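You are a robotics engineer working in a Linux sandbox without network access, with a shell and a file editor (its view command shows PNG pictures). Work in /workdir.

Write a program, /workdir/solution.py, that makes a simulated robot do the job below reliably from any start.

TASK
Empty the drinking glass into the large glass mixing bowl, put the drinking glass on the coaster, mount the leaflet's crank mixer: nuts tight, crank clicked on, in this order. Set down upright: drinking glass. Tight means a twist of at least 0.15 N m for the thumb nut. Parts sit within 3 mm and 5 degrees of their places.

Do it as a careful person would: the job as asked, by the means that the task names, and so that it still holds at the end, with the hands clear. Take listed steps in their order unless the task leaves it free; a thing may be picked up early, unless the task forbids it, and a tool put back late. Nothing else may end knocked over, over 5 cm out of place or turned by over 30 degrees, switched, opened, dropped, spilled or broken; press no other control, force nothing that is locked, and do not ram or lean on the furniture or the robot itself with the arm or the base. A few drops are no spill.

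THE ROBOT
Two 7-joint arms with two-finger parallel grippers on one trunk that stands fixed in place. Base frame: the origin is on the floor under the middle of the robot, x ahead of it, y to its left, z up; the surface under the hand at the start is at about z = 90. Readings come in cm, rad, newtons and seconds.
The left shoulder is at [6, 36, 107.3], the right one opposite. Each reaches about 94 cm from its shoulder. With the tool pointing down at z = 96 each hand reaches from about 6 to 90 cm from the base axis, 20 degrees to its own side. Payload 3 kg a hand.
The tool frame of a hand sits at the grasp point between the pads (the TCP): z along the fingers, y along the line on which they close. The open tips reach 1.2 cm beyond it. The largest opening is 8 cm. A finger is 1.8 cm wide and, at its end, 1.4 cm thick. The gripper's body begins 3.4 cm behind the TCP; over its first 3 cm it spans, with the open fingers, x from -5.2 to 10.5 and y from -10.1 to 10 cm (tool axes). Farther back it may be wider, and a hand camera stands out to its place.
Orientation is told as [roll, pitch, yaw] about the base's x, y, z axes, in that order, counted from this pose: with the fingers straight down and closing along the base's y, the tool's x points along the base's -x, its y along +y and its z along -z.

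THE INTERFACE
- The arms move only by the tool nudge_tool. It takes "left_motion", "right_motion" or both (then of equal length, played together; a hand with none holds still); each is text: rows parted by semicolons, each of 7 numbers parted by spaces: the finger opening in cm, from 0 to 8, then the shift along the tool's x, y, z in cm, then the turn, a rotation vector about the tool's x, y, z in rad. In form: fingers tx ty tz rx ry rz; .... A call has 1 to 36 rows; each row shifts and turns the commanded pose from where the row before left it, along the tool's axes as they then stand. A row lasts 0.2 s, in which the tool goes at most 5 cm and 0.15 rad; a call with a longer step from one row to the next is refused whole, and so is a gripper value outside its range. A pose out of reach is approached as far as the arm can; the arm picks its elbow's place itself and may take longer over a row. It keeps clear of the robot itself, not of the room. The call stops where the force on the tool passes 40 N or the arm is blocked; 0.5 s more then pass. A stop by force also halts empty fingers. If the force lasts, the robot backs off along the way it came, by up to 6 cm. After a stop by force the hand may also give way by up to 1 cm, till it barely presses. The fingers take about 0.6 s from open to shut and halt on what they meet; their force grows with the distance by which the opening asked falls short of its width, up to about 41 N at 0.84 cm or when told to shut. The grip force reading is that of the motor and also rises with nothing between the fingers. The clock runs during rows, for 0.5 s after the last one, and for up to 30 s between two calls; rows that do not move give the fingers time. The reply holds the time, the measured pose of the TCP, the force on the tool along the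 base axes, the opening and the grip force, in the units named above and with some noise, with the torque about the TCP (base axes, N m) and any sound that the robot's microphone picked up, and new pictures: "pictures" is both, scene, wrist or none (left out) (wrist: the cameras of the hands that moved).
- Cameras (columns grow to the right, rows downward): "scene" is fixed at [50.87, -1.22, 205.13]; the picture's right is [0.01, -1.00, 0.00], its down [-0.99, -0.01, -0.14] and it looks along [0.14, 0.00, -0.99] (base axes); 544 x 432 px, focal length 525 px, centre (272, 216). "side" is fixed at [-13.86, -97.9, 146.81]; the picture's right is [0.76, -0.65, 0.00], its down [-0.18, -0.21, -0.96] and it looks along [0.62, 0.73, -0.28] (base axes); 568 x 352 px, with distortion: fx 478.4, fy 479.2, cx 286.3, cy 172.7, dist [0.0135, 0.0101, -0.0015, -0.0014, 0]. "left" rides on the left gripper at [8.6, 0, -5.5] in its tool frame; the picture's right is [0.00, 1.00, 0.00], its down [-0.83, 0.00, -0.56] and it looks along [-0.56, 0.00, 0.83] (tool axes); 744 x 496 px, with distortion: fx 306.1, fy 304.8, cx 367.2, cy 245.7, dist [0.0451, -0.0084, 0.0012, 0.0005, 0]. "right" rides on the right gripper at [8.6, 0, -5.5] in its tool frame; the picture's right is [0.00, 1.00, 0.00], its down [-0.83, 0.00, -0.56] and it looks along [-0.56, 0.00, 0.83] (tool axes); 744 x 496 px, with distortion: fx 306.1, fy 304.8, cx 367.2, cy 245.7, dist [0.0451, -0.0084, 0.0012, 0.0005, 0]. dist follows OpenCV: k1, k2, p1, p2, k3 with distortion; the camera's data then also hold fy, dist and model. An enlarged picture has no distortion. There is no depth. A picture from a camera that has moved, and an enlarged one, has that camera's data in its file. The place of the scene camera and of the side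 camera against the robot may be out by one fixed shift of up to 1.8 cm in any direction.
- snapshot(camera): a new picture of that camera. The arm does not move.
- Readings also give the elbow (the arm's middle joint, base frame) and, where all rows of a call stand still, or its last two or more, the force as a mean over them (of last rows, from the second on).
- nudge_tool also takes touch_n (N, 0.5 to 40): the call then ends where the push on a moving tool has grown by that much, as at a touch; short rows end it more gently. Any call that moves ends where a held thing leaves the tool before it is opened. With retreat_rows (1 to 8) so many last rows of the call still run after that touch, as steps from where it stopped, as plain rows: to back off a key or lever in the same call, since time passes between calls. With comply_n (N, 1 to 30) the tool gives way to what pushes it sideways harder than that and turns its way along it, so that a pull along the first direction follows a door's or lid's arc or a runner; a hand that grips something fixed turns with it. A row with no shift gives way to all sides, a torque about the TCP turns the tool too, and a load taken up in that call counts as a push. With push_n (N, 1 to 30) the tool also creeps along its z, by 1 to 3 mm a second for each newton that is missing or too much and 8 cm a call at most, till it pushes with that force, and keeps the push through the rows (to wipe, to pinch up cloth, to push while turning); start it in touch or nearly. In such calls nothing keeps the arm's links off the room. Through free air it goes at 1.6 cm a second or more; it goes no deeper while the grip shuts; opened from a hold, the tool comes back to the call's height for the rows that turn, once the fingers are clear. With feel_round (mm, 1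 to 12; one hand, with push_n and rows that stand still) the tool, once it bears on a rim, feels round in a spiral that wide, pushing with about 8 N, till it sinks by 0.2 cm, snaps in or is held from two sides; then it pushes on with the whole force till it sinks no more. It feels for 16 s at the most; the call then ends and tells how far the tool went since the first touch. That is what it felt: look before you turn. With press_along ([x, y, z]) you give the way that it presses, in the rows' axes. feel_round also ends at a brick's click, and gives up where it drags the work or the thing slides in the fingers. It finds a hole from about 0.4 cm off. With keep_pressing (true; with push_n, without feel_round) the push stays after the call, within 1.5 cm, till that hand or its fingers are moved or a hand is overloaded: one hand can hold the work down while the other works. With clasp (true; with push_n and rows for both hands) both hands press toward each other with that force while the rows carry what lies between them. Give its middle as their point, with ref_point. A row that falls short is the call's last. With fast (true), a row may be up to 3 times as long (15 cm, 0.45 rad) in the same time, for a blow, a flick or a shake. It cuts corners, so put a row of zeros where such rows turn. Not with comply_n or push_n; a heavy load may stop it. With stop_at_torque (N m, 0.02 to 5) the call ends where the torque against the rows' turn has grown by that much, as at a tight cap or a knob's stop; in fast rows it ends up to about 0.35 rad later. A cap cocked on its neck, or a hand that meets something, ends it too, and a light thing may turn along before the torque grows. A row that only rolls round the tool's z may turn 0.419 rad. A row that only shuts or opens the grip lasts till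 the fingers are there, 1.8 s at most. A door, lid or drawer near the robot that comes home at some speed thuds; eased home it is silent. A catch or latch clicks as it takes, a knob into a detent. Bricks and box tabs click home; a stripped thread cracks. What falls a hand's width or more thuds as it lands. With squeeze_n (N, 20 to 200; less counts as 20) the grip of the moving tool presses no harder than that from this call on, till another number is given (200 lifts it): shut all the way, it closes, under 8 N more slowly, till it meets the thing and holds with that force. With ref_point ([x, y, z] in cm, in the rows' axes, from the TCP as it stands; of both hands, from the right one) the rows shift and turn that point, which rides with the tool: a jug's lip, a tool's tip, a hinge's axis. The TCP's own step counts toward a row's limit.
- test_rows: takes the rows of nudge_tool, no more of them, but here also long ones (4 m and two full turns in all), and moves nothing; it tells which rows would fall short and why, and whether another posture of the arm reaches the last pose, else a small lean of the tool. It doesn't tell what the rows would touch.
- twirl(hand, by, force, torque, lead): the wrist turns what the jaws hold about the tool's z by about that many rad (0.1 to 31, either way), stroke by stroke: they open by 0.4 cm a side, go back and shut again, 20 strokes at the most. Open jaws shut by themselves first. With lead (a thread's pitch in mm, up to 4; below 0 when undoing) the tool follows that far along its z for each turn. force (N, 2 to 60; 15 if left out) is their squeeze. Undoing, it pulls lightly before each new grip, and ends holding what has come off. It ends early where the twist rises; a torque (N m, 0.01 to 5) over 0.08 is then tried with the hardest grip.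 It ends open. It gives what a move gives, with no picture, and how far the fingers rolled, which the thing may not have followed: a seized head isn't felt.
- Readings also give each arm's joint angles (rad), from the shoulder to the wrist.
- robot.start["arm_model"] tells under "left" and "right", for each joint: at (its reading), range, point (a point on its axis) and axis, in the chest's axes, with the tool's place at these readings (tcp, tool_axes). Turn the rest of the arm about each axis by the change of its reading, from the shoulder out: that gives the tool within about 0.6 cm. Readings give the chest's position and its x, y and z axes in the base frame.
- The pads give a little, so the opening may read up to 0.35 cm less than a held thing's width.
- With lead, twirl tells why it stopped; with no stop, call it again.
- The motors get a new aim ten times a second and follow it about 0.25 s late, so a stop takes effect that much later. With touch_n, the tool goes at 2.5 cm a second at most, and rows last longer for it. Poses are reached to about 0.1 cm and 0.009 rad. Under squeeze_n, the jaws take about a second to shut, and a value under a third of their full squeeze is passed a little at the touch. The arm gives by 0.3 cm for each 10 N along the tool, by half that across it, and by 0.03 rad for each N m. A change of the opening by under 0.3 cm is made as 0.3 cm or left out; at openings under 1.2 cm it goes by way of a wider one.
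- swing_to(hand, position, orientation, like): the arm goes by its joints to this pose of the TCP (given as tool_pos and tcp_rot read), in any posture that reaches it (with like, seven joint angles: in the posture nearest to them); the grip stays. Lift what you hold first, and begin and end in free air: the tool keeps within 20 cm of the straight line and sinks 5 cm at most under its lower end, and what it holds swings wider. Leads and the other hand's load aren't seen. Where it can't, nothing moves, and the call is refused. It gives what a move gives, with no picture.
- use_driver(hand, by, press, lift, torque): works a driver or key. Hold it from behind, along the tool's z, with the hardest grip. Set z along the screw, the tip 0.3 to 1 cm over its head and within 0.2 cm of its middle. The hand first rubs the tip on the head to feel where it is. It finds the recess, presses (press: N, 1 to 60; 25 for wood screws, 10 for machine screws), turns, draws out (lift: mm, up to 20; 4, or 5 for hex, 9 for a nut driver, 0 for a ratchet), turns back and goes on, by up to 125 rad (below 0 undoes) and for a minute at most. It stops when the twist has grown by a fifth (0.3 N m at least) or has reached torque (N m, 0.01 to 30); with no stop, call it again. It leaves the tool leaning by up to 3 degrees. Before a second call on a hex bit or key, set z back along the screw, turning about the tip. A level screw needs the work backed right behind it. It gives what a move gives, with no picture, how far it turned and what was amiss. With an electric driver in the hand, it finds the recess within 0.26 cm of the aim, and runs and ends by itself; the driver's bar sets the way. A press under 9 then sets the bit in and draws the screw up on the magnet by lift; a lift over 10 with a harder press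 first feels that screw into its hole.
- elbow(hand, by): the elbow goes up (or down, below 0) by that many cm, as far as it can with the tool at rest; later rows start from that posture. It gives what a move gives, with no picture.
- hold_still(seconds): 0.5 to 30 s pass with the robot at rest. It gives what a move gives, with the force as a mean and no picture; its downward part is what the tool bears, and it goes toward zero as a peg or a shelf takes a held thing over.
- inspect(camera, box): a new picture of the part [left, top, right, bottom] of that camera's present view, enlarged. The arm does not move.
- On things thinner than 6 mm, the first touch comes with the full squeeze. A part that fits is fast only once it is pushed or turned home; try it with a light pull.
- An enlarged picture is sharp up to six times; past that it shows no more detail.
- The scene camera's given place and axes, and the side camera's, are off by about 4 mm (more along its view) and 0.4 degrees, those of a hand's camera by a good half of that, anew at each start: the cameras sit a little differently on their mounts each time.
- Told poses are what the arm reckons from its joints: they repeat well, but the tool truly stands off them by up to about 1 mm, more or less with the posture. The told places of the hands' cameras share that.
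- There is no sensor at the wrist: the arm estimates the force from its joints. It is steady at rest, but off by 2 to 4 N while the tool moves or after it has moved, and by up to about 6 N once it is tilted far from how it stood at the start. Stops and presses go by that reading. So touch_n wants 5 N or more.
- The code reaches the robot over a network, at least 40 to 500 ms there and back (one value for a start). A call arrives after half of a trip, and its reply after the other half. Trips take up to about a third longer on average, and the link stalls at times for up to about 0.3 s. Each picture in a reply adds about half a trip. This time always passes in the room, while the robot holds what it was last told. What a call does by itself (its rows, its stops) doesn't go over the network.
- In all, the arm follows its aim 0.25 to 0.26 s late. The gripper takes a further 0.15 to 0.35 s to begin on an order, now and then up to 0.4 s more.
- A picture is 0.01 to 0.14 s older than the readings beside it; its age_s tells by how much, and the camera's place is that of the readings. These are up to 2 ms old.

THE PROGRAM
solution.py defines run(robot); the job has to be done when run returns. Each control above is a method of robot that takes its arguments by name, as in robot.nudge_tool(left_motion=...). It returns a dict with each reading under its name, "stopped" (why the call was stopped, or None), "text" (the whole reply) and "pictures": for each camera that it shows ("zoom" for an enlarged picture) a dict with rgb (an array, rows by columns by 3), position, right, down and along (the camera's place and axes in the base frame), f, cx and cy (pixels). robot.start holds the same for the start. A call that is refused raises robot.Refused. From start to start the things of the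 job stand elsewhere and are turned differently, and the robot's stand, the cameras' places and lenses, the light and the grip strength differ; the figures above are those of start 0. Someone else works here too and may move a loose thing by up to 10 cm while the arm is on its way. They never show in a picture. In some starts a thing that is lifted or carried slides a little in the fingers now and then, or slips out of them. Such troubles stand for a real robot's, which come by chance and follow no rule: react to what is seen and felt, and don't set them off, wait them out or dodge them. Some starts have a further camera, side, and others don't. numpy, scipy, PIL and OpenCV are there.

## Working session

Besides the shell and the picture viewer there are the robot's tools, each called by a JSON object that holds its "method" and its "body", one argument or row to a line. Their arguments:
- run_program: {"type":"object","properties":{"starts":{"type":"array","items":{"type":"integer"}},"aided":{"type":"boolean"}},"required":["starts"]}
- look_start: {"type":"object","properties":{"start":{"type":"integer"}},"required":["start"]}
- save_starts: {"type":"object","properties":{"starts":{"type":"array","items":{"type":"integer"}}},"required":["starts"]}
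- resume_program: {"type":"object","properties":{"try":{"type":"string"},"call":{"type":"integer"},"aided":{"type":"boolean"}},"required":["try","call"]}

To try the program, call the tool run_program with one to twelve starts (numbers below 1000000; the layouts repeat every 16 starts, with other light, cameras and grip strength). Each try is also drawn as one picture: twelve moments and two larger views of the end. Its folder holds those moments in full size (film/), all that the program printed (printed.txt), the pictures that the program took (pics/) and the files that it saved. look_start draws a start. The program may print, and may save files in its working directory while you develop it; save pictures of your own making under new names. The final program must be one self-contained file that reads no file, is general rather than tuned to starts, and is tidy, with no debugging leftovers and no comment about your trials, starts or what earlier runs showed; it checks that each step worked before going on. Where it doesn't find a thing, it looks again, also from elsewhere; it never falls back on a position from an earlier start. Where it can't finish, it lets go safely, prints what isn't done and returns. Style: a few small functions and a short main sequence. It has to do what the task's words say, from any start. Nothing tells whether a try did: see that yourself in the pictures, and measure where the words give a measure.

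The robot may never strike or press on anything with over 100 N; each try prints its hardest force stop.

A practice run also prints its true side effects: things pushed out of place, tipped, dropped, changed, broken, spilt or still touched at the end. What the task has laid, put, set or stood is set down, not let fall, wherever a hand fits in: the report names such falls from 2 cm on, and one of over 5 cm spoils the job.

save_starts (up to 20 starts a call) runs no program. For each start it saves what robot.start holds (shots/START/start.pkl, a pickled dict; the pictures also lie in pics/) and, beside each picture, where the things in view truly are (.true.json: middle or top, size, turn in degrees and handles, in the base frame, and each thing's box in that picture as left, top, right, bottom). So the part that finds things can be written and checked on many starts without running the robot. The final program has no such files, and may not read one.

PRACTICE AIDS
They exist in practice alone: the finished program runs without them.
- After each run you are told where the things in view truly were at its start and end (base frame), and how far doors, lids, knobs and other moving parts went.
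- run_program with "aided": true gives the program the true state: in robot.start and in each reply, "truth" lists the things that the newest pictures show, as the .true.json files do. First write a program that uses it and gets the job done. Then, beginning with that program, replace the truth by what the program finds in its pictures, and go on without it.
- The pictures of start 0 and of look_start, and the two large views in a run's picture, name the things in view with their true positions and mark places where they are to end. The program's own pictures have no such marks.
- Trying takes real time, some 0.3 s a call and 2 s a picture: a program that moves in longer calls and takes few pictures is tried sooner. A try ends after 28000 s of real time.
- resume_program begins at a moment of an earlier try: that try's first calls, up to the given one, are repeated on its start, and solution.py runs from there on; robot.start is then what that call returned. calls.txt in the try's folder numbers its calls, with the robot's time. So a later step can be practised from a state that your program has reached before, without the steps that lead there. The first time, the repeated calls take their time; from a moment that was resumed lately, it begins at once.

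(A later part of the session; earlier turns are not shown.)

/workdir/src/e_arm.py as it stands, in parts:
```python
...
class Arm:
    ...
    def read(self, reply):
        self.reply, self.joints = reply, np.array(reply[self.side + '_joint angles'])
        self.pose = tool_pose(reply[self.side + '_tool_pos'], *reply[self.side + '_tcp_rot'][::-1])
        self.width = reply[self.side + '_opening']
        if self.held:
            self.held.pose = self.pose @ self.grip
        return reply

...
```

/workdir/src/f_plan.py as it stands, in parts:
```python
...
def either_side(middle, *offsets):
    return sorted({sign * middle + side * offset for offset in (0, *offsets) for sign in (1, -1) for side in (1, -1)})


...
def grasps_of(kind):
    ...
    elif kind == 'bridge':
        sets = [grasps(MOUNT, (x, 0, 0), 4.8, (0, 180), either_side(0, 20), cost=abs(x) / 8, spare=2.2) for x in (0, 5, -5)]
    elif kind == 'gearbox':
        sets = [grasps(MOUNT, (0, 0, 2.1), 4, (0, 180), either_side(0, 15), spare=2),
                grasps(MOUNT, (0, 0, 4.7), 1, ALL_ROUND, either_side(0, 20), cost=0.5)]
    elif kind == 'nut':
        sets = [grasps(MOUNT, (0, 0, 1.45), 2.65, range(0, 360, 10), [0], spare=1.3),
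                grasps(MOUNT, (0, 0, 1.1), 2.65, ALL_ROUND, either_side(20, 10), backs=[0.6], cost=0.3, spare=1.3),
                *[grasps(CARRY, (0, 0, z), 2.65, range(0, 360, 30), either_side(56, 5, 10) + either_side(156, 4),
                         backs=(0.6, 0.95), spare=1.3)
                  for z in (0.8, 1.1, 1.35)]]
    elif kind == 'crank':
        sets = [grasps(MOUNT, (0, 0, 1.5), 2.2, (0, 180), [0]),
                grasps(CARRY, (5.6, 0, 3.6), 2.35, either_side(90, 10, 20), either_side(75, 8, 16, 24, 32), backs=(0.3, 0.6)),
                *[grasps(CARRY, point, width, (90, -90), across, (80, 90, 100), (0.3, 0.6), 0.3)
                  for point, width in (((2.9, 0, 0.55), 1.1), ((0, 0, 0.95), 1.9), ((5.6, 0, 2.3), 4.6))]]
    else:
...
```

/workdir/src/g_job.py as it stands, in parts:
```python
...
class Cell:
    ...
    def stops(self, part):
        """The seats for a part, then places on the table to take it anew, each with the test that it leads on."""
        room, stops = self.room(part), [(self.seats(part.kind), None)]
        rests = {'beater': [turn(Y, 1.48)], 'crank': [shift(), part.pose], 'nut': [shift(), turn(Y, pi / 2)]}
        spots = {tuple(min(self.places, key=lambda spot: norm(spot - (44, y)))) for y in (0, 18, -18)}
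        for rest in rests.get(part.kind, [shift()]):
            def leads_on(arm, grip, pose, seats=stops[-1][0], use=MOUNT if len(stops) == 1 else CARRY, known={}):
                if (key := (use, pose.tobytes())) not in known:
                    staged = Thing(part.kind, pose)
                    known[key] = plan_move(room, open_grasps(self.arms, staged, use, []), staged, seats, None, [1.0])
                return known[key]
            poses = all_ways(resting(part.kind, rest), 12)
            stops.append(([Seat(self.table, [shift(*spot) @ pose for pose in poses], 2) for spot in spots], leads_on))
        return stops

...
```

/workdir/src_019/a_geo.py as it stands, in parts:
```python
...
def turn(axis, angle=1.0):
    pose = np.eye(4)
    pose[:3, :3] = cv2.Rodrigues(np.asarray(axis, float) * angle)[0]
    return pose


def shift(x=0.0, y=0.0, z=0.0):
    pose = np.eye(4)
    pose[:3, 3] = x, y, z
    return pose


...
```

```bash
cd /workdir && cat src/h_main.py dev/hooks.py dev/t8.py dev/t9.py dev/build.py
```

```text
# ---------------------------------------------------------------- the job

def slide_bowl(cell, moves):
    """Drags the bowl by its rim, by the first of the moves for which there is room."""
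    cell.overview()
    bowl = cell.all('bowl')[0]
    room = cell.room(*cell.stack(bowl))
    for move in moves:
        swept = apply(bowl.pose, bowl.shape.cloud) + np.linspace(move / 5, move, 5)[:, None]
        if room.tree.query(swept)[0].min() > 1.2 and swept[..., 0].min() > 29:
            choices = [(arm, grasp) for arm, grasp in open_grasps(cell.arms, bowl, MOUNT, cell.failed)
                       if room.hand_gap(shift(*move) @ bowl.pose @ grasp.pose, grasp.opening) > 0.5]
            ahead = unit(move) @ bowl.pose[:3, :3]
            arm = cell.reach_for(bowl, sorted(choices, key=lambda choice: -round(ahead @ place(choice[1].pose))))
            arm.set_fingers(0)
            moved = arm.drag(move, 22)
            cell.slid += moved
            cell.relocate(bowl, shift(*moved) @ bowl.pose)
            return cell.let_go()
    raise Trouble('there is no room to slide the bowl')


def fetch(cell, parts, suits=None):
    """Takes one of the parts and returns the arm. The bowl is slid away from a beater that lies too close under it."""
    if found := cell.plan(parts, suits):
        return cell.take(*found)
    apart = (cell.all('bowl')[0].at - parts[0].middle) * [1, 1, 0]
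    if parts[0].kind == 'beater' and norm(apart) < 22:
        moves = [apply(spin, length * X) for length in (9, 5) for spin in all_ways(shift(), 24)]
        slide_bowl(cell, sorted([move for move in moves if move @ unit(apart) > 3], key=lambda move: -move @ apart))
    raise Trouble(f'no hand can get at the {parts[0].kind}')


def slide_back(cell):
    if norm(cell.slid) > 2.5:
        slide_bowl(cell, [-share * cell.slid for share in (1, 0.85, 0.7)])
    if norm(cell.slid) > 4:
        raise Trouble('the bowl is not back in its place')


def pour(cell):
    bowl, glasses = cell.all('bowl')[0], cell.all('glass')
    arm = cell.holder() or fetch(cell, glasses, lambda arm, grip, _: plan_pour(cell.room(*glasses), arm, grip, bowl))
    cell.make_way(arm)
    if not (plan := plan_pour(cell.room(), arm, arm.grip, bowl)):
        raise Trouble('there is no room to pour')
    arm.go(*plan[0], step=2.5)
    cell.measure(bowl, [cell.look(arm)])
    arm.go(*plan[1], step=1, angle=0.036)
    cell.robot.hold_still(seconds=3)
    arm.go(*plan[1][::-1])


def mount(cell, kind, count=1):
    """Goes on till so many parts of a kind are seated."""
    if kind == 'bridge':
        cell.overview()
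    for _ in range(6):
        for part in cell.others():
            if part.kind == kind != 'crank' and not part.base:
                cell.note_seat(part)
        if sum(bool(part.base) for part in cell.all(kind)) >= count:
            return
        cell.put(cell.holder() or fetch(cell, cell.all(kind, loose=True)))
    raise Trouble(f'the {kind} does not stay in its place')


def from_above(arms, part):
    return [(arm, grasp) for arm, grasp in open_grasps(arms, part, MOUNT, []) if grasp.pose[2, 2] < -0.999]


def stroke(arm, sink, step, torque):
    """Grips the nut with the wrist wound back and turns it on. Tells whether the twist rose to torque."""
    arm.roll(arm.spare_roll()[0])
    arm.set_fingers(0)
    if abs(arm.width - arm.grasp.width) > 0.5:
        raise Trouble('the fingers have no good hold on the nut')
    stopped = arm.roll(min(12 * step, arm.spare_roll()[1]), step, sink, stop_at_torque=torque)['stopped']
    arm.set_fingers(arm.grasp.opening)
    return 'torque' in (stopped or '')


def run_down(arm, nut, gearbox):
    """Turns the nut till it is tight, follows it down and leaves the wrist as it was. Tells whether it got tight."""
    wound = arm.spare_roll()[0]
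    try:
        for _ in range(14):
            sink = np.clip(apply(inv(gearbox.pose), nut.at)[2] - 0.4, 0, 0.076)
            nut.pose = shift(z=-sink) @ nut.pose
            if stroke(arm, sink, 0.4, 0.2) and stroke(arm, 0, 0.1, 0.22):
                return True
    finally:
        arm.set_fingers(arm.grasp.opening)
        arm.roll(arm.spare_roll()[0] - wound)


def screw(cell):
    """One hand steadies the far end of the bridge while the other tightens a nut."""
    gearbox, nut = cell.all('gearbox')[0], next(nut for nut in cell.all('nut') if nut.base and not nut.tight)
    end = np.sign(apply(inv(gearbox.pose), nut.at)[0])
    helper, arm = sorted(cell.arms, key=lambda arm: arm.sign * (nut.at - gearbox.at)[1])
    cell.reach_for(gearbox, product([helper], grasps(CARRY, (-7.5 * end, 0, -0.3), 4.8, [90 - 90 * end], (-25, -20, -32))))
    cell.close(helper, gearbox)
    cell.reach_for(nut, from_above([arm], nut))
    tight = run_down(arm, nut, gearbox)
    views = [cell.look(arm)]
    cell.release(arm, nut)
    views.append(cell.look(arm))
    cell.release(helper, gearbox)
    seen = [part.refit(views, [0.3, 0.3, 0.4, 0.003, 0.003, 0.05], cell.screens(part))[0] for part in (gearbox, nut)]
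    height = place(seen[1] - seen[0])[2]
    cell.measure(gearbox, views)
    nut.pose, nut.tight = gearbox.pose @ shift(STUD * end, 0, np.clip(height, 0.4, 1)), tight and height < 0.8
    if not nut.tight:
        raise Trouble('the nut does not get tight')


def centre(cell):
    """Moves the mixer back to the middle of the bowl, should it have shifted."""
    bowl, gearbox = cell.all('bowl')[0], cell.all('gearbox')[0]
    for _ in range(4):
        cell.measure(gearbox, [cell.overview()])
        askew = heading(gearbox.pose[:3, 0]) % pi - pi / 2
        goal = shift(*bowl.at[:2], gearbox.at[2]) @ turn(Z, -askew) @ shift(*-gearbox.at) @ gearbox.pose
        if norm(place(goal) - gearbox.at) < 0.17 and abs(askew) < 0.04:
            return
        change = goal @ inv(gearbox.pose)
        arm = cell.reach_for(gearbox, from_above(cell.arms, gearbox))
        cell.close(arm, gearbox)
        arm.feel(change @ arm.pose, step=0.1)
        cell.relocate(gearbox, change @ gearbox.pose)
        cell.release(arm, gearbox)
    raise Trouble('the mixer does not stay in the middle of the bowl')


STEPS = [('empty the glass into the bowl', pour), ('put the glass on the coaster', mount, 'glass'),
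         ('set the bridge on the bowl', mount, 'bridge'), ('hang the first beater', mount, 'beater'),
         ('hang the second beater', mount, 'beater', 2), ('leave the bowl in its place', slide_back),
         ('put the gearbox on', mount, 'gearbox'), ('put the first nut on', mount, 'nut'), ('tighten it', screw),
         ('put the second nut on', mount, 'nut', 2), ('tighten it', screw),
         ('centre the mixer', centre), ('click the crank on', mount, 'crank')]


def attempt(cell, step, *details):
    """Does a step and tells whether it worked. After a mishap it looks everything over and tries anew."""
    for tries in range(10):
        try:
            if tries:
                cell.let_go()
            if tries or not cell.things:
                cell.survey()
            step(cell, *details)
            return True
        except (Trouble, cell.robot.Refused) as trouble:
            print(trouble)
    return False


def withdraw(cell):
    cell.let_go()
    if arm := cell.holder():
        cell.set_down(arm)
    cell.make_way()


def run(robot):
    cell = Cell(robot)
    for done, (_, *step) in enumerate(STEPS):
        if not attempt(cell, *step):
            print('Not done:', '; '.join(name for name, *_ in STEPS[done:]))
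            break
    attempt(cell, withdraw)


# ================================================================ development hooks
import base64, pickle, time, traceback
np.set_printoptions(precision=2, suppress=True, linewidth=200)
_log = open('log.txt', 'w')
_S = dict(calls=0, truth=[], clock=0, pic=0, t0=time.time())
def log(*a):
    print(f"[{_S['calls']}]", *a, file=_log, flush=True)
class Proxy:
    def __init__(s, r): s.r, s.start, s.Refused = r, r.start, r.Refused
    def __getattr__(s, name):
        def call(**k):
            rep = getattr(s.r, name)(**k); _S['calls'] += 1
            if isinstance(rep, dict):
                if name == 'snapshot': _S['truth'] = rep.get('truth') or []; _S['pic'] = _S['calls']
                _S['clock'] = rep.get('clock', _S['clock'])
                extra = [l.replace('the force on the tool changed by as much as was asked', 'TOUCH')[:100] for l in rep.get('text', '').split('\n') if l.startswith(('stopped', 'heard', 'fingers rolled')) or 'short' in l]
                if name == 'test_rows':
                    if extra: log('    test', rep['text'][:150])
                    return rep
                if name == 'swing_to': log('    swing', k['hand'])
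                if 'stop_at_torque' in k: extra.append(rep[('left' if 'left_motion' in k else 'right') + '_moment'])
                side = k.get('hand') or ('left' if 'left_motion' in k else 'right')
                if name == 'twirl' or extra or 'push_n' in k or (_VERBOSE and name == 'nudge_tool'):
                    log('   ', name, side, {a: b for a, b in k.items() if a in ('touch_n', 'push_n')}, rep.get(side + '_tool_pos'), 'F', rep.get(side + '_ft_force'), 'op', rep.get(side + '_opening'), extra)
            return rep
        return call
_NAMES = {'bowl': ['large glass mixing bowl'], 'bridge': ['mixer bridge'], 'glass': ['drinking glass'], 'nut': ['thumb nut']}
_MID = {'glass': (0, 0, 5.4), 'bowl': (0, 0, 5.15), 'coaster': (0, 0, .3), 'bridge': (0, 0, .3), 'beater': (0, 0, -3.8), 'gearbox': (0, 0, 2.35), 'nut': (0, 0, .8), 'crank': (2.85, 0, 2.3)}
def _err(th):
    if th.kind not in _MID: return ''
    c = apply(th.pose, _MID[th.kind])
    T = [t for t in _S['truth'] if t['name'] in _NAMES.get(th.kind, [th.kind]) and 'centre' in t]
    tilt = np.degrees(np.arccos(min(1, th.pose[2, 2])))
    txt = f"at {c} yaw {np.degrees(heading(th.pose[:3, 0])):.1f} tilt {tilt:.1f}"
    if T:
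        t = min(T, key=lambda t: norm(c - t['centre'])); txt += f" ERR {c - t['centre']} true yaw {t.get('yaw')} tilt {t.get('tilt')}"
    return txt
def _overlay(view, th, tag):
    im = (np.exp(view.image) - 16).clip(0, 255).astype(np.uint8)[:, :, ::-1].copy()
    m = match_edges(th.shape, th.pose, view, .06)
    for u, r in zip(view.project(m[:, :3]), m):
        ok = r[7] * np.exp(-.5 * (r[6] / .08) ** 2) > .4
        cv2.circle(im, tuple((u * 16).astype(int)), 18, (0, 255, 0) if ok else (255, 0, 255), -1, cv2.LINE_AA, 4)
    cv2.putText(im, f"{_S['pic']} {tag} {th.kind}", (8, 24), 0, .8, (0, 255, 255), 2)
    cv2.imwrite(f"ov_{_S['pic']:03d}_{tag}_{th.kind.replace(' ', '')}.jpg", im)
_refit = Thing.refit
def _refit2(s, views, *a, **k):
    r = _refit(s, views, *a, **k); _S['refits'] = _S.get('refits', [])[-3:] + [r[0]]; _S['scores'] = _S.get('scores', []) + [round(float(r[1]), 2)]; _S['views'] = views; _S['tried'] = Thing(s.kind, r[0]); return r
Thing.refit = _refit2
def _wrap(cls, name, before=None, after=None):
    f = getattr(cls, name)
    def g(s, *a, **k):
        if before: before(s, *a)
        try: r = f(s, *a, **k)
        except Trouble as e:
            if not getattr(e, 'seen', 0):
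                e.seen = 1; log('TROUBLE in', name, e, _S.get('scores'))
                if name in ('look', 'measure'): _overlay(_S['views'][-1], _S['tried'], 'fail')
            raise
        if after: after(s, r, *a)
        return r
    setattr(cls, name, g)
def _clear(*a): _S['scores'] = []
_stroke = stroke
def stroke(arm, *a):
    r = _stroke(arm, *a); log('   stroke', a, r, 'q7 %.2f' % arm.joints[6]); return r
_screw = screw
def screw(cell):
    try: _screw(cell)
    finally: log('  nuts', [(round(n.at[2], 2), n.tight) for n in cell.all('nut')], 'height %.2f' % (_S['refits'][-2][2, 3] - _S['refits'][-3][2, 3]), [t['centre'] for t in _S['truth'] if 'nut' in t['name']])
STEPS[:] = [(s[0], screw) if s[1] is _screw else s for s in STEPS]
def _after_look(c, r, arm):
    if arm.held:
        log('  held', arm.held.kind, _S['scores'][:3], max(_S['scores']), 'slid %.2f' % arm.held.distance(arm.pose @ _S['grip']), 'w', arm.width, _err(arm.held)); _overlay(_S['views'][-1], arm.held, 'held')
def _before_look(c, arm): _clear(); _S['grip'] = arm.grip
_wrap(Cell, 'look', _before_look, _after_look)
_wrap(Cell, 'measure', _clear, lambda c, r, th, views, *a: (log('  meas', th.kind, _S['scores'], f'n{len(views)} moved {r:.2f}', _err(th)), _overlay(views[-1], th, 'meas')))
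_wrap(Cell, 'survey', None, lambda c, r, *a: log('survey', ' '.join(f'{t.kind}:{t.score:.2f}@{t.at[:2].round(0)}' for t in c.things)))
def _tdesc(T): return f"{place(T)} lean {np.degrees(np.arccos(-T[2,2])):.0f} yaw {np.degrees(heading(-T[:3,0])):.0f}"
_wrap(Cell, 'approach', lambda c, room, part, p: log('approach', part.kind, p.arm.side, 'w', p.grasp.width, 'use', p.grasp.use, _tdesc(p.entry[-1]), p.push), lambda c, r, room, part, p: log('  at', _tdesc(p.arm.pose), 'q', p.arm.joints))
_wrap(Cell, 'close', None, lambda c, r, arm, part: log('  closed', arm.width, arm.reply[arm.side + '_finger_force']))
_wrap(Cell, 'take')
_wrap(Cell, 'lower', lambda c, arm, seat, pose, *a: log('lower', arm.held.kind, 'on', 'table' if seat.base is c.table else seat.base.kind, _tdesc(seat.base.pose @ pose @ inv(arm.grip))),
      lambda c, r, arm, seat, pose, *a: log('  lowered', r, 'off', arm.held.at - place(seat.base.pose @ pose), 'dist %.2f' % arm.held.distance(seat.base.pose @ pose), 'q', arm.joints))
_wrap(Cell, 'put', None, lambda c, r, *a: log('put done'))
_wrap(Arm, 'drag', None, lambda a, r, m, *_: log('  dragged', m, r, 'w', a.width, a.reply[a.side + '_ft_force']))
def _dump(cell, k):
    ix = lambda t: cell.things.index(t) if t in cell.things else None
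    st = dict(step=k, calls=_S['calls'], things=[{**t.__dict__, 'shape': None, 'base': ix(t.base)} for t in cell.things],
              cell={a: b for a, b in cell.__dict__.items() if a not in ('robot', 'arms', 'things', 'table')},
              arms=[{**a.__dict__, 'robot': None, 'reply': None, 'held': ix(a.held), 'grasp': a.grasp and tuple(a.grasp)} for a in cell.arms])
    pickle.dump(st, open(f'state_{k:02d}.pkl', 'wb'))
def _restore(robot, st):
    cell = Cell.__new__(Cell); cell.__dict__.update(st['cell']); cell.robot = robot; cell.table = Thing('coaster', shift(z=TABLE))
    cell.things = [Thing(d['kind'], d['pose']) for d in st['things']]
    for t, d in zip(cell.things, st['things']): t.__dict__.update({**d, 'shape': t.shape, 'base': None if d['base'] is None else cell.things[d['base']]})
    cell.arms = []
    for d in st['arms']:
        a = Arm.__new__(Arm); a.__dict__.update(d); a.robot = robot; a.held = None if d['held'] is None else cell.things[d['held']]; a.grasp = d['grasp'] and Grasp(*d['grasp']); cell.arms.append(a)
    _S['calls'] = st['calls']
    return cell
_attempt = attempt
_wrap(Cell, 'let_go', lambda c: log('LETGO'))
_wrap(Cell, 'set_down', lambda *a: log('SETDOWN'))
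_wrap(Cell, 'plan', lambda *a: _S.update(tp=time.process_time()), lambda *a: log('planned in %.0f s' % (time.process_time() - _S['tp'])))
_wrap(Arm, 'go')
_print = print
def print(*a, **k):
    _print(*a, **k)
    if 'file' not in k:
        log('PRINT', *a); _S['troubles'] = _S.get('troubles', []) + [str(a)]
        if _S['troubles'].count(str(a)) >= 3 or len(_S['troubles']) > 6 or _S['clock'] > 1900: log('ABORT'); raise SystemExit
def attempt(cell, step, *details):
    k = _S['step'] = _S.get('step', -1) + 1
    _dump(cell, k); log('==== step', k, step.__name__, *details, 'clock', _S['clock'], 'real %.0f' % (time.time() - _S['t0']))
    if k >= _LAST: raise SystemExit
    return _attempt(cell, step, *details)
_run = run
def run(robot):
    robot = Proxy(robot)
    try:
        if _RESUME:
            st = pickle.loads(base64.b64decode(_RESUME)); cell = _restore(robot, st); _S['step'] = st['step'] - 1
            del STEPS[:st['step']]; Cell.__new__ = lambda *a: cell; Cell.__init__ = lambda *a: None
            _run(robot)
        else: _run(robot)
    except SystemExit: pass
    except Exception: log(traceback.format_exc()); _print(traceback.format_exc()[-150:])
    log('end clock', _S['clock'], 'real %.0f' % (time.time() - _S['t0']))
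from pl3 import *
for n in map(int, sys.argv[1:]):
    c = make(n)
    for kind in ('glass', 'bridge', 'beater', 'beater', 'gearbox'):
        part = c.all(kind, True)[0]; seat = c.seats(kind)[0]; part.pose, part.base = seat.base.pose @ seat.poses[0], seat.base
    nut = c.all('nut')[0]; P = nut.pose
    for k in (0, 3, 5, 8, 10, 13, 16):
        nut.pose = shift(1.7, 0.5) @ shift(*place(P)) @ FALLEN_NUT[k]; t0 = time.time()
        r = c.plan([nut]); g = r and r[1].grasp
        print(n, k, r and (gd(c.room(nut), *r), g.use, round(np.degrees(np.arccos(-g.pose[2, 2]))), place(g.pose).round(2)), f'{time.time() - t0:.0f}s', flush=True)
from pl3 import *
import collections
c = make(0)
for kind in ('glass', 'bridge', 'beater', 'beater', 'gearbox'):
    part = c.all(kind, True)[0]; seat = c.seats(kind)[0]; part.pose, part.base = seat.base.pose @ seat.poses[0], seat.base
nut = c.all('nut')[0]; P = nut.pose
for k in (8, 16):
    nut.pose = shift(1.7, 0.5) @ shift(*place(P)) @ FALLEN_NUT[k]
    room = c.room(nut); ch = open_grasps(c.arms, nut, CARRY, []); ok = [(a, g) for a, g in ch if room.hand_gap(nut.pose @ g.pose, g.opening) > 0.3]
    print(k, len(ch), len(ok)); stops = c.stops(nut)
    for arm, g in ok[:14]:
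        e = plan_entry(room, arm, nut, g, .3); grip = inv(g.pose)
        l = e and plan_lift(room, arm, e[2], e[1][-1], nut, grip, g.width, .3)
        seats = stops[1 if k == 8 else 2][0]
        gaps = [room.hand_gap(s.base.pose @ p @ g.pose, 3.65) for s in seats for p in s.poses]
        d = l and plan_delivery(room, arm, l[1], e[0] + e[1] + l[0], nut.shape, grip, g, seats, None)
        print(arm.side, round(np.degrees(np.arccos(-g.pose[2, 2]))), place(g.pose).round(2), 'cam up' if g.pose[2, 0] > 0 else 'cam down', bool(e), bool(l), round(max(gaps), 2), bool(d))
import sys, glob, base64, pickle, argparse
a = argparse.ArgumentParser(); a.add_argument('--resume'); a.add_argument('--last', type=int, default=99); a.add_argument('--final', action='store_true'); a.add_argument('-v', action='store_true'); a = a.parse_args()
src = ''.join(open(f).read() for f in sorted(glob.glob('/workdir/src/[a-z]_*.py')))
if not a.final:
    st = open(a.resume, 'rb').read() if a.resume else b''
    if st: print('resume at call', pickle.loads(st)['calls'])
    src += f"\n_RESUME = {base64.b64encode(st)!r}\n_LAST = {a.last}\n_VERBOSE = {a.v}\n" + open('/workdir/dev/hooks.py').read()
compile(src, 'solution.py', 'exec')
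open('/workdir/solution.py', 'w').write(src)
```

```bash
cd /workdir && python - <<'E'
import re
p='src/g_job.py'; s=open(p).read()
s=s.replace("'nut': [shift(), turn(Y, pi / 2)]}","'nut': [turn(Y, 0.2), turn(Y, 1.75)]}")
open(p,'w').write(s)
p='src/f_plan.py'; s=open(p).read()
s=s.replace("either_side(56, 5, 10) + either_side(156, 4)","either_side(60, 4, 8, 14) + either_side(150, 4)")
open(p,'w').write(s)
E
cat dev/pl3.py; cat dev/lg.sh; python dev/build.py; ls -d runs/02*; grep -h "slipped\|PRINT" runs/021*/*/log.txt runs/021*/log.txt 2>/dev/null | head -30
(cd dev && OMP_NUM_THREADS=1 timeout 1500 python t8.py 0 > /tmp/t8.out 2>&1 &)
```

```text
from pl1 import *
def make(n):
    c = Cell(Fake(n)); c.arms = parked(n); c.things, c.clutter, c.places = scene(n)
    return c
def skew(g): return np.degrees(np.arcsin(abs(g.pose[2, 1])))
if __name__ == '__main__':
  for n in map(int, sys.argv[1:]):
    c = make(n); out = []
    for kind in ('glass', 'bridge', 'beater', 'beater', 'gearbox', 'nut', 'nut', 'crank'):
        loose = [p for p in c.all(kind) if not p.base]; t0 = time.time()
        try:
            part, plan = c.plan(loose); txt = gd(c.room(part), part, plan) + f' m{plan.grasp.use} sk{skew(plan.grasp):.0f}' + (f' PUSH{plan.push.round(0)}' if plan.push is not None else '')
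        except TypeError: part, txt = loose[0], 'NONE'
        seat = c.seats(kind)[0]; part.pose, part.base = seat.base.pose @ seat.poses[0], seat.base
        if kind in ('beater', 'crank') or 'g1.' not in txt or ' m2' not in txt: out.append(f'{kind[:3]}: {txt} {time.time() - t0:.0f}s')
    print(n, ' | '.join(out), flush=True)
#!/bin/bash
# lg.sh run [from] [to]: compact log
f=$(ls -d /workdir/runs/$1*)/log.txt
awk -v a=${2:-0} -v b=${3:-9999} '{n=substr($1,2)+0; if ($1 ~ /^\[/ && n>=a && n<=b) print}' $f | grep -v '] survey' | sed -E 's/ +/ /g; s/\[ /[/g; s/; the commanded pose.*//; s/nudge_tool //; s/true yaw/ty/; s/stopped in row/r/; s/ \((left|right) hand\)//; s/np.float64//g; s/hand out of reach, approached as far as the arm can/OOR/; s/\{.touch_n.: 6\} //; s/the torque grew by the amount asked/TORQUE/' | cut -c1-${W:-170}
runs/020_start7
runs/021_start18
runs/021_start23
runs/021_start25
runs/021_start26
[142] PRINT the left arm fell short: stopped in row 4 (left hand): the held thing left the tool; the commanded pose is now the measured one
[248] PRINT the right arm fell short: stopped in row 4 (right hand): the held thing left the tool; the commanded pose is now the measured one
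[146] PRINT no hand can get at the beater
[105] PRINT the fingers have no good hold on the beater
[149] PRINT the left arm fell short: stopped in row 6 (left hand): the held thing left the tool; the commanded pose is now the measured one
[190] PRINT the beater is not where it was
[233] PRINT the beater is not where it was
[275] PRINT the beater had to be pushed free
[310] PRINT the beater is not where it was
[81] PRINT the left arm fell short: stopped in row 6 (left hand): the held thing left the tool; the commanded pose is now the measured one
[133] PRINT the bowl is not where it was
[171] PRINT the bowl is not where it was
[209] PRINT the bowl is not where it was
```

{"method": "run_program", "body": {
  "starts": [26,25,16,17,19,20,21,22],
  "aided": true
}}

```text
start 26: the program ran to its end; ended at 1386 s after 728 calls; force stops 0; side effects: none; picture: runs/022_start26/film.png
truly, at the start (base frame, cm): drinking glass middle [73.8, -13.8, 95.4], turned -97.0 degrees; large glass mixing bowl middle [70.0, 5.0, 95.2], turned -90.0 degrees; coaster top [80.2, -28.1, 90.5], turned -109.0 degrees; mixer bridge middle [64.0, 36.5, 93.3], turned 0.0 degrees; beater middle [80.2, 21.5, 92.1], turned 0.0 degrees; beater middle [81.4, 30.0, 92.4], turned -113.0 degrees; gearbox middle [60.9, 26.0, 93.1], turned 0.0 degrees; thumb nut middle [53.7, -16.0, 91.6], turned -90.0 degrees; thumb nut middle [53.7, -23.0, 91.6], turned -90.0 degrees; crank middle [62.6, -17.9, 92.0], turned 116.0 degrees; mixer board middle [67.5, 31.0, 95.6], turned -90.0 degrees
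truly, at the end (base frame, cm): drinking glass middle [80.6, -28.3, 96.0], turned 71.0 degrees; large glass mixing bowl middle [69.8, 4.7, 95.2], turned -90.0 degrees; coaster top [80.2, -28.1, 90.5], turned -109.0 degrees; mixer bridge middle [69.9, 4.7, 101.6], turned 90.0 degrees; beater middle [69.9, 6.9, 97.5], turned -180.0 degrees; beater middle [69.9, 2.4, 97.5], turned 106.0 degrees; gearbox middle [70.0, 4.7, 104.3], turned -90.0 degrees; thumb nut middle [69.9, -3.5, 103.2], turned -93.0 degrees; thumb nut middle [70.0, 12.9, 103.2], turned -110.0 degrees; crank middle [39.5, -20.2, 91.2], turned 115.0 degrees; crank board middle [57.2, -19.5, 90.8], turned -90.0 degrees; glass flour bowl middle [64.0, -41.5, 94.5], turned -70.0 degrees; coaster middle [80.2, -28.1, 90.3], turned -109.0 degrees; balloon whisk middle [67.8, 47.5, 92.2], turned 4.0 degrees; kitchen scale tare button middle [54.4, 67.5, 91.9], slid to -0.0 (shut 0.0, open 0.2)
truly, parts that move: kitchen scale tare button slides from 0 (shut) to 2 (open) mm: -0 at the start, -0 to -0 on the way, -0 at the end
the beater is not where it was
the beater has slipped in the hand
the right arm fell short: stopped in row 1 (right hand): the held thing left the tool; the commanded pose is now the measured one
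no hand can get at the beater
there is no way to lift the beater
the left arm fell short: stopped in row 7 (left hand): the held thing left the tool; the commanded pose is now the measured one
there is no way to carry the crank on

start 25: the program ran to its end; ended at 861 s after 490 calls; force stops 0; side effects: none; picture: runs/022_start25/film.png
truly, at the start (base frame, cm): drinking glass middle [65.9, -14.3, 95.4], turned -91.0 degrees; large glass mixing bowl middle [65.0, 5.0, 95.2], turned -90.0 degrees; coaster top [69.6, -28.5, 90.5], turned -101.0 degrees; mixer bridge middle [59.0, 36.5, 93.3], turned 0.0 degrees; beater middle [68.0, 27.8, 97.1], turned 123.0 degrees; beater middle [77.7, 29.6, 92.1], turned 110.0 degrees; gearbox middle [52.4, 23.3, 93.1], turned 180.0 degrees; thumb nut middle [48.6, -15.2, 91.6], turned -94.0 degrees; thumb nut middle [43.9, -37.1, 90.8], turned -169.0 degrees; crank middle [54.8, -19.2, 93.1], turned -94.0 degrees; crank board middle [51.8, -18.9, 90.8], turned -94.0 degrees; mixer board middle [62.5, 31.0, 95.6], turned -90.0 degrees; glass flour bowl middle [59.0, -41.5, 94.5], turned -70.0 degrees
truly, at the end (base frame, cm): drinking glass middle [69.5, -28.6, 96.0], turned 58.0 degrees; large glass mixing bowl middle [65.0, 5.0, 95.2], turned -90.0 degrees; mixer bridge middle [64.6, 5.0, 101.6], turned -90.0 degrees; beater middle [64.6, 2.7, 97.5], turned 122.0 degrees; beater middle [64.7, 7.2, 97.5], turned -170.0 degrees; gearbox middle [64.7, 4.9, 104.3], turned 90.0 degrees; thumb nut middle [64.6, -3.2, 103.2], turned -112.0 degrees; thumb nut middle [64.6, 13.2, 103.5], turned 153.0 degrees; crank middle [64.7, 2.1, 107.7], turned -90.0 degrees; glass flour bowl middle [59.0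, -41.5, 94.5], turned -70.0 degrees; balloon whisk middle [62.8, 47.5, 92.2], turned 4.0 degrees
truly, parts that move: kitchen scale tare button slides from 0 (shut) to 2 (open) mm: -0 at the start, -0 to -0 on the way, -0 at the end
the beater is not where it was

start 16: the program ran to its end; ended at 1038 s after 634 calls; force stops 0; side effects: whisk was pushed out of place; picture: runs/022_start16/film.png
truly, at the start (base frame, cm): drinking glass middle [75.4, -22.1, 95.4], turned -91.0 degrees; large glass mixing bowl middle [75.0, -5.0, 95.2], turned -90.0 degrees; coaster top [82.5, -35.5, 90.5], turned -105.0 degrees; mixer bridge middle [69.0, 26.5, 93.3], turned 0.0 degrees; beater middle [74.0, 8.8, 92.0], turned 107.0 degrees; beater middle [88.8, 24.4, 92.0], turned -138.0 degrees; gearbox middle [60.6, 17.1, 93.1], turned 169.0 degrees; thumb nut middle [59.1, -25.4, 91.6], turned -87.0 degrees; thumb nut middle [61.1, -30.3, 91.6], turned 165.0 degrees; crank middle [66.2, -25.7, 92.0], turned -70.0 degrees
truly, at the end (base frame, cm): drinking glass middle [82.5, -35.5, 96.0], turned 104.0 degrees; large glass mixing bowl middle [74.8, -5.7, 95.2], turned -87.0 degrees; coaster top [82.5, -35.5, 90.5], turned -105.0 degrees; mixer bridge middle [74.9, -5.9, 101.6], turned 91.0 degrees; beater middle [74.9, -3.6, 97.5], turned -30.0 degrees; beater middle [75.0, -8.1, 97.5], turned 148.0 degrees; gearbox middle [74.9, -5.9, 104.3], turned 91.0 degrees; thumb nut middle [74.7, 2.3, 103.2], turned 176.0 degrees; thumb nut middle [75.1, -14.1, 103.2], turned 134.0 degrees; crank middle [74.9, -3.0, 107.7], turned 91.0 degrees
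truly, parts that move: kitchen scale tare button slides from 0 (shut) to 2 (open) mm: -0 at the start, -0 to -0 on the way, -0 at the end
the left arm fell short: stopped in row 6 (left hand): the held thing left the tool; the commanded pose is now the measured one
no hand can get at the beater

start 17: the program ran to its end; ended at 990 s after 560 calls; force stops 0; side effects: none; picture: runs/022_start17/film.png
truly, at the start (base frame, cm): drinking glass middle [66.4, -2.8, 95.4], turned -90.0 degrees; large glass mixing bowl middle [59.0, 15.2, 95.2], turned -92.0 degrees; coaster top [69.9, -18.3, 90.5], turned -117.0 degrees; mixer bridge middle [59.0, 46.5, 93.3], turned 0.0 degrees; beater middle [79.4, 28.6, 91.6], turned 146.0 degrees; beater middle [75.3, 45.2, 92.4], turned -179.0 degrees; gearbox middle [55.9, 36.0, 93.1], turned 0.0 degrees; thumb nut middle [49.0, -5.7, 91.6], turned -87.0 degrees; thumb nut middle [51.1, -10.6, 91.6], turned -1.0 degrees; crank middle [55.7, -8.9, 93.1], turned -87.0 degrees; crank board middle [52.7, -9.0, 90.8], turned -87.0 degrees; glass flour bowl middle [59.0, -31.5, 94.5], turned -70.0 degrees; mixer board middle [62.5, 41.0, 95.6], turned -90.0 degrees
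truly, at the end (base frame, cm): drinking glass middle [70.0, -18.3, 96.0], turned 74.0 degrees; large glass mixing bowl middle [59.0, 15.2, 95.2], turned -92.0 degrees; coaster top [70.0, -18.4, 90.5], turned -117.0 degrees; mixer bridge middle [59.1, 15.2, 101.6], turned 90.0 degrees; beater middle [59.0, 17.5, 97.5], turned 45.0 degrees; beater middle [59.0, 13.0, 97.5], turned 103.0 degrees; gearbox middle [59.1, 15.2, 104.3], turned 90.0 degrees; thumb nut middle [59.1, 7.0, 103.2], turned -111.0 degrees; thumb nut middle [59.1, 23.4, 103.3], turned 1.0 degrees; crank middle [59.1, 12.4, 107.7], turned -90.0 degrees; glass flour bowl middle [59.0, -31.5, 94.5], turned -70.0 degrees; balloon whisk middle [62.8, 57.5, 92.2], turned 4.0 degrees; rubber spatula middle [58.0, -49.0, 90.6], turned 3.0 degrees; mixer board middle [62.5, 41.0, 95.6], turned -90.0 degrees; pastry brush middle [59.0, -56.5, 90.6], turned -4.0 degrees
truly, parts that move: kitchen scale tare button slides from 0 (shut) to 2 (open) mm: -0 at the start, -0 to -0 on the way, -0 at the end
the nut does not get tight

start 19: the program ran to its end; ended at 1251 s after 737 calls; force stops 1, the hardest at 40 N; side effects: none; picture: runs/022_start19/film.png
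truly, at the start (base frame, cm): drinking glass middle [78.6, -12.5, 95.4], turned -86.0 degrees; large glass mixing bowl middle [75.0, 5.0, 95.2], turned -90.0 degrees; coaster top [85.4, -27.7, 90.5], turned -102.0 degrees; mixer bridge middle [69.0, 36.5, 93.3], turned 0.0 degrees; beater middle [60.6, 1.3, 91.7], turned 19.0 degrees; beater middle [61.3, 17.1, 92.1], turned 39.0 degrees; gearbox middle [65.9, 26.0, 93.1], turned 0.0 degrees; thumb nut middle [58.0, -15.9, 91.6], turned -85.0 degrees; thumb nut middle [58.6, -22.8, 91.6], turned -85.0 degrees; crank middle [63.9, -18.1, 92.0], turned -75.0 degrees
truly, at the end (base frame, cm): drinking glass middle [85.4, -27.6, 96.0], turned -153.0 degrees; large glass mixing bowl middle [75.0, 5.0, 95.2], turned -90.0 degrees; coaster top [85.5, -27.7, 90.5], turned -102.0 degrees; mixer bridge middle [74.9, 5.1, 101.6], turned 90.0 degrees; beater middle [75.0, 2.8, 97.5], turned 60.0 degrees; beater middle [74.8, 7.3, 97.5], turned 17.0 degrees; gearbox middle [74.9, 5.0, 104.3], turned -90.0 degrees; thumb nut middle [74.8, 13.3, 103.2], turned -115.0 degrees; thumb nut middle [74.9, -3.1, 103.2], turned -118.0 degrees; crank middle [74.9, 2.2, 107.7], turned -89.0 degrees
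the bowl may not be where it was
the right arm fell short: stopped in row 8 (right hand): the held thing left the tool; the commanded pose is now the measured one
the left arm fell short: stopped in row 8 (left hand): the held thing left the tool; the commanded pose is now the measured one
the nut does not get tight

start 20: the program ran to its end; ended at 1094 s after 705 calls; force stops 0; side effects: none; picture: runs/022_start20/film.png
truly, at the start (base frame, cm): drinking glass middle [73.4, -3.3, 95.4], turned -83.0 degrees; large glass mixing bowl middle [70.0, 15.0, 95.2], turned -90.0 degrees; coaster top [72.5, -19.7, 90.5], turned -95.0 degrees; mixer bridge middle [65.1, 46.1, 93.3], turned -1.0 degrees; beater middle [74.9, 34.3, 97.4], turned -91.0 degrees; beater middle [81.7, 34.3, 97.4], turned -91.0 degrees; gearbox middle [61.9, 35.7, 93.1], turned -1.0 degrees; thumb nut middle [53.5, -4.8, 91.6], turned -81.0 degrees; thumb nut middle [54.6, -11.7, 91.6], turned -81.0 degrees; crank middle [60.8, -5.7, 92.0], turned -124.0 degrees
truly, at the end (base frame, cm): drinking glass middle [72.8, -19.7, 96.0], turned 98.0 degrees; large glass mixing bowl middle [70.0, 15.0, 95.2], turned -90.0 degrees; coaster top [72.5, -19.7, 90.5], turned -95.0 degrees; mixer bridge middle [69.8, 15.0, 101.6], turned -90.0 degrees; beater middle [69.8, 12.7, 97.5], turned -91.0 degrees; beater middle [69.7, 17.2, 97.5], turned -94.0 degrees; gearbox middle [69.8, 14.9, 104.3], turned -90.0 degrees; thumb nut middle [69.8, 23.2, 103.2], turned -111.0 degrees; thumb nut middle [69.8, 6.8, 103.2], turned -108.0 degrees; crank middle [69.8, 17.8, 107.7], turned 90.0 degrees; glass flour bowl middle [64.0, -31.5, 94.5], turned -70.0 degrees; balloon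 whisk middle [67.8, 57.5, 92.2], turned 4.0 degrees
truly, parts that move: kitchen scale tare button slides from 0 (shut) to 2 (open) mm: -0 at the start, -0 to -0 on the way, -0 at the end
the beater does not go home
the crank is not where it was
the crank is not to be seen

start 21: the program ran to its end; ended at 1306 s after 742 calls; force stops 0; side effects: none; picture: runs/022_start21/film.png
truly, at the start (base frame, cm): drinking glass middle [82.2, -15.8, 95.4], turned -154.0 degrees; large glass mixing bowl middle [53.2, -0.8, 95.2], turned 0.0 degrees; coaster top [79.8, -32.4, 90.5], turned -120.0 degrees; mixer bridge middle [64.0, 31.5, 93.3], turned 0.0 degrees; beater middle [77.8, 9.0, 91.7], turned 12.0 degrees; beater middle [82.6, 23.3, 92.2], turned 107.0 degrees; gearbox middle [60.9, 21.0, 93.1], turned 0.0 degrees; thumb nut middle [53.4, -19.6, 91.6], turned -92.0 degrees; thumb nut middle [53.1, -26.6, 91.6], turned -92.0 degrees; crank middle [59.0, -20.7, 92.0], turned 88.0 degrees; mixer board middle [67.5, 26.0, 95.6], turned -90.0 degrees
truly, at the end (base frame, cm): drinking glass middle [79.8, -32.2, 96.0], turned 11.0 degrees; large glass mixing bowl middle [53.2, -0.8, 95.2], turned 0.0 degrees; coaster top [79.8, -32.4, 90.5], turned -120.0 degrees; mixer bridge middle [53.2, -0.9, 101.6], turned 90.0 degrees; beater middle [53.3, 1.3, 97.5], turned 61.0 degrees; beater middle [53.3, -3.1, 97.5], turned 92.0 degrees; gearbox middle [53.3, -0.9, 104.3], turned 90.0 degrees; thumb nut middle [53.2, 7.3, 103.2], turned -115.0 degrees; thumb nut middle [53.3, -9.1, 103.2], turned -117.0 degrees; crank middle [53.3, 2.0, 107.7], turned 90.0 degrees; glass flour bowl middle [64.0, -46.5, 94.5], turned -70.0 degrees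; balloon whisk middle [67.8, 42.5, 92.2], turned 4.0 degrees
truly, parts that move: kitchen scale tare button slides from 0 (shut) to 2 (open) mm: -0 at the start, -0 to -0 on the way, -0 at the end
the hand met something on its way to the nut
the hand does not get round the nut

start 22: the program ran to its end; ended at 1154 s after 625 calls; force stops 0; side effects: none; picture: runs/022_start22/film.png
truly, at the start (base frame, cm): drinking glass middle [78.7, -22.2, 95.4], turned -177.0 degrees; large glass mixing bowl middle [70.0, -5.0, 95.2], turned -90.0 degrees; coaster top [77.7, -36.8, 90.5], turned -64.0 degrees; mixer bridge middle [59.4, 25.8, 93.3], turned 0.0 degrees; beater middle [78.3, 22.5, 92.1], turned -84.0 degrees; beater middle [76.1, 14.0, 97.4], turned -90.0 degrees; gearbox middle [56.3, 15.3, 93.1], turned 0.0 degrees; thumb nut middle [53.0, -28.0, 91.6], turned -97.0 degrees; thumb nut middle [53.9, -32.4, 91.6], turned -76.0 degrees; crank middle [59.0, -24.0, 92.0], turned -61.0 degrees; crank board middle [56.4, -28.1, 90.8], turned -76.0 degrees
truly, at the end (base frame, cm): drinking glass middle [77.6, -36.7, 96.0], turned -12.0 degrees; large glass mixing bowl middle [70.0, -5.0, 95.2], turned -90.0 degrees; coaster top [77.7, -36.8, 90.5], turned -64.0 degrees; mixer bridge middle [69.7, -5.0, 101.6], turned -91.0 degrees; beater middle [69.6, -7.2, 97.5], turned 89.0 degrees; beater middle [69.7, -2.7, 97.5], turned -79.0 degrees; gearbox middle [69.7, -5.1, 104.3], turned -90.0 degrees; thumb nut middle [69.6, -13.2, 103.2], turned -116.0 degrees; thumb nut middle [69.8, 3.2, 103.2], turned -98.0 degrees; crank middle [69.7, -2.2, 107.7], turned 89.0 degrees; kitchen scale tare button middle [54.4, 57.5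, 91.9], slid to -0.0 (shut 0.0, open 0.2); glass flour bowl middle [64.0, -51.5, 94.5], turned -70.0 degrees; balloon whisk middle [67.8, 37.5, 92.2], turned 4.0 degrees; crank board middle [56.4, -28.0, 90.8], turned -76.0 degrees
truly, parts that move: kitchen scale tare button slides from 0 (shut) to 2 (open) mm: -0 at the start, -0 to -0 on the way, -0 at the end
the nut cannot be taken as planned
the nut does not get tight
```

```bash
cd /workdir && cat /tmp/t8.out; for s in 26 25 16 17; do echo "#### $s"; W=150 dev/lg.sh 022_start$s | grep "TROUBLE\|PRINT\|====\|ABORT\|SETDOWN\|dragged\|nuts"; done
```

```text
0 0 ('r w2.65 c0.6 t15 y-0 g1.5', 2, 30, array([-0.3 ,  0.  ,  1.62])) 0s
0 3 ('r w2.65 c0.5 t25 y-45 g1.5', 2, 20, array([-0.21,  0.  ,  1.66])) 0s
0 5 ('r w2.65 c0.5 t25 y45 g1.5', 2, 20, array([-0.21,  0.  ,  1.66])) 0s
0 8 ('r w2.65 c0.0 t30 y180 g0.5', 1, 60, array([-0.52,  0.  ,  1.4 ])) 2s
0 10 None 262s
0 13 ('r w2.65 c0.0 t26 y45 g1.5', 1, 64, array([-0.54,  0.  ,  1.61])) 0s
0 16 None 12s
#### 26
[0] ==== step 0 pour clock 0 real 0
[50] ==== step 1 mount glass clock 124.2 real 463
[62] ==== step 2 mount bridge clock 141.7 real 517
[94] ==== step 3 mount beater clock 199.7 real 565
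[101] TROUBLE in measure the beater is not where it was [0.19, 0.17, 0.22, 0.19, 0.19, 0.14, 0.13, 0.24, 0.13]
[101] PRINT the beater is not where it was
[173] TROUBLE in look the beater has slipped in the hand [0.13, 0.14, 0.16, 0.13, 0.18, 0.18, 0.16, 0.07, 0.08, 0.21, 0.22, 0.22, 0.17, 0.19, 0.24, 0.
[173] PRINT the beater has slipped in the hand
[176] TROUBLE in go the right arm fell short: r 1: the held thing left the tool
[176] PRINT the right arm fell short: r 1: the held thing left the tool
[240] ==== step 4 mount beater 2 clock 467.4 real 865
[258] dragged [-4.5 -7.79 0. ] [-4.41 -7.51 -0. ] w 0.41 [3.8, 5.9, -1.9]
[261] PRINT no hand can get at the beater
[304] TROUBLE in take there is no way to lift the beater [0.63]
[304] PRINT there is no way to lift the beater
[378] TROUBLE in go the left arm fell short: r 7: the held thing left the tool
[378] PRINT the left arm fell short: r 7: the held thing left the tool
[441] ==== step 5 slide_back clock 819.0 real 1656
[459] dragged [4.41 7.51 -0. ] [4.28 7.2 -0. ] w 0.42 [-3.9, -3.8, 0.1]
[462] ==== step 6 mount gearbox clock 864.9 real 1767
[492] ==== step 7 mount nut clock 912.9 real 1856
[522] ==== step 8 screw clock 959.8 real 1944
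[586] nuts [((102.43), np.True_), ((90.8), False)] height 0.36 [[69.9, -3.6, 103.2], [53.7, -23.0, 91.6]]
[586] ==== step 9 mount nut 2 clock 1097.7 real 2288
[618] ==== step 10 screw clock 1150.9 real 2395
[700] nuts [((102.43), np.True_), ((102.43), np.True_)] height -0.00 [[69.9, -3.5, 103.2], [70.0, 12.9, 103.2]]
[700] ==== step 11 centre clock 1317.1 real 2791
[706] ==== step 12 mount crank clock 1328.7 real 2819
[722] SETDOWN
[728] TROUBLE in put there is no way to carry the crank on [0.57, 0.71, 0.72]
[728] PRINT there is no way to carry the crank on
[728] ABORT
#### 25
[0] ==== step 0 pour clock 0 real 0
[50] ==== step 1 mount glass clock 113.0 real 464
[62] ==== step 2 mount bridge clock 129.7 real 508
[94] ==== step 3 mount beater clock 183.9 real 557
[130] ==== step 4 mount beater 2 clock 245.0 real 687
[162] TROUBLE in measure the beater is not where it was [0.19, 0.17, 0.15, 0.13, 0.17, 0.22, 0.2, 0.25, 0.15]
[162] PRINT the beater is not where it was
[222] ==== step 5 slide_back clock 389.2 real 1030
[222] ==== step 6 mount gearbox clock 389.2 real 1030
[252] ==== step 7 mount nut clock 439.2 real 1133
[282] ==== step 8 screw clock 481.2 real 1228
[346] nuts [((102.45), np.True_), ((90.0), False)] height 0.00 [[65.0, -3.1, 103.2], [43.9, -37.1, 90.8]]
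[346] ==== step 9 mount nut 2 clock 613.4 real 1537
[378] ==== step 10 screw clock 663.3 real 1646
[432] nuts [((102.45), np.True_), ((102.74), np.True_)] height -0.01 [[65.0, -3.1, 103.2], [64.8, 13.3, 103.5]]
[432] ==== step 11 centre clock 762.3 real 1848
[455] ==== step 12 mount crank clock 803.9 real 1927
[487] ==== step 13 withdraw clock 854.9 real 2041
#### 16
[0] ==== step 0 pour clock 0 real 0
[50] ==== step 1 mount glass clock 106.0 real 463
[62] ==== step 2 mount bridge clock 120.0 real 500
[121] ==== step 3 mount beater clock 206.3 real 581
[153] ==== step 4 mount beater 2 clock 262.1 real 697
[170] TROUBLE in go the left arm fell short: r 6: the held thing left the tool
[170] PRINT the left arm fell short: r 6: the held thing left the tool
[216] dragged [2.33 -8.69 0. ] [2.32 -8.59 -0. ] w 0.42 [-3.0, 5.0, -0.6]
[219] PRINT no hand can get at the beater
[287] ==== step 5 slide_back clock 488.2 real 1366
[303] dragged [-2.32 8.59 -0. ] [-2.12 8.2 -0. ] w 0.42 [0.7, -5.7, 0.8]
[306] ==== step 6 mount gearbox clock 523.6 real 1462
[361] ==== step 7 mount nut clock 600.1 real 1608
[403] ==== step 8 screw clock 647.1 real 1711
[467] nuts [((102.43), np.True_), ((90.8), False)] height 0.39 [[59.1, -25.4, 91.6], [75.3, -13.9, 103.2]]
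[467] ==== step 9 mount nut 2 clock 766.9 real 1966
[497] ==== step 10 screw clock 809.1 real 2083
[567] nuts [((102.43), np.True_), ((102.43), np.True_)] height -0.03 [[74.8, 2.5, 103.2], [75.2, -13.9, 103.2]]
[567] ==== step 11 centre clock 937.5 real 2391
[573] ==== step 12 mount crank clock 951.3 real 2414
[631] ==== step 13 withdraw clock 1032.8 real 2604
#### 17
[0] ==== step 0 pour clock 0 real 0
[50] ==== step 1 mount glass clock 114.2 real 463
[62] ==== step 2 mount bridge clock 130.7 real 505
[94] ==== step 3 mount beater clock 183.3 real 549
[155] ==== step 4 mount beater 2 clock 296.8 real 721
[215] ==== step 5 slide_back clock 400.5 real 1043
[215] ==== step 6 mount gearbox clock 400.5 real 1043
[247] ==== step 7 mount nut clock 448.0 real 1138
[277] ==== step 8 screw clock 491.9 real 1234
[341] nuts [((102.43), np.True_), ((90.8), False)] height 0.00 [[58.9, 6.9, 103.2], [51.1, -10.6, 91.6]]
[341] ==== step 9 mount nut 2 clock 625.9 real 1531
[373] ==== step 10 screw clock 675.0 real 1633
[417] nuts [((102.43), np.True_), ((102.84), np.False_)] height -0.00 [[58.7, 6.9, 103.2], [58.7, 23.3, 103.7]]
[417] PRINT the nut does not get tight
[502] nuts [((102.43), np.True_), ((102.53), np.True_)] height 0.01 [[58.6, 7.0, 103.2], [58.8, 23.4, 103.3]]
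[502] ==== step 11 centre clock 893.2 real 2104
[525] ==== step 12 mount crank clock 930.5 real 2190
[557] ==== step 13 withdraw clock 983.1 real 2319
```

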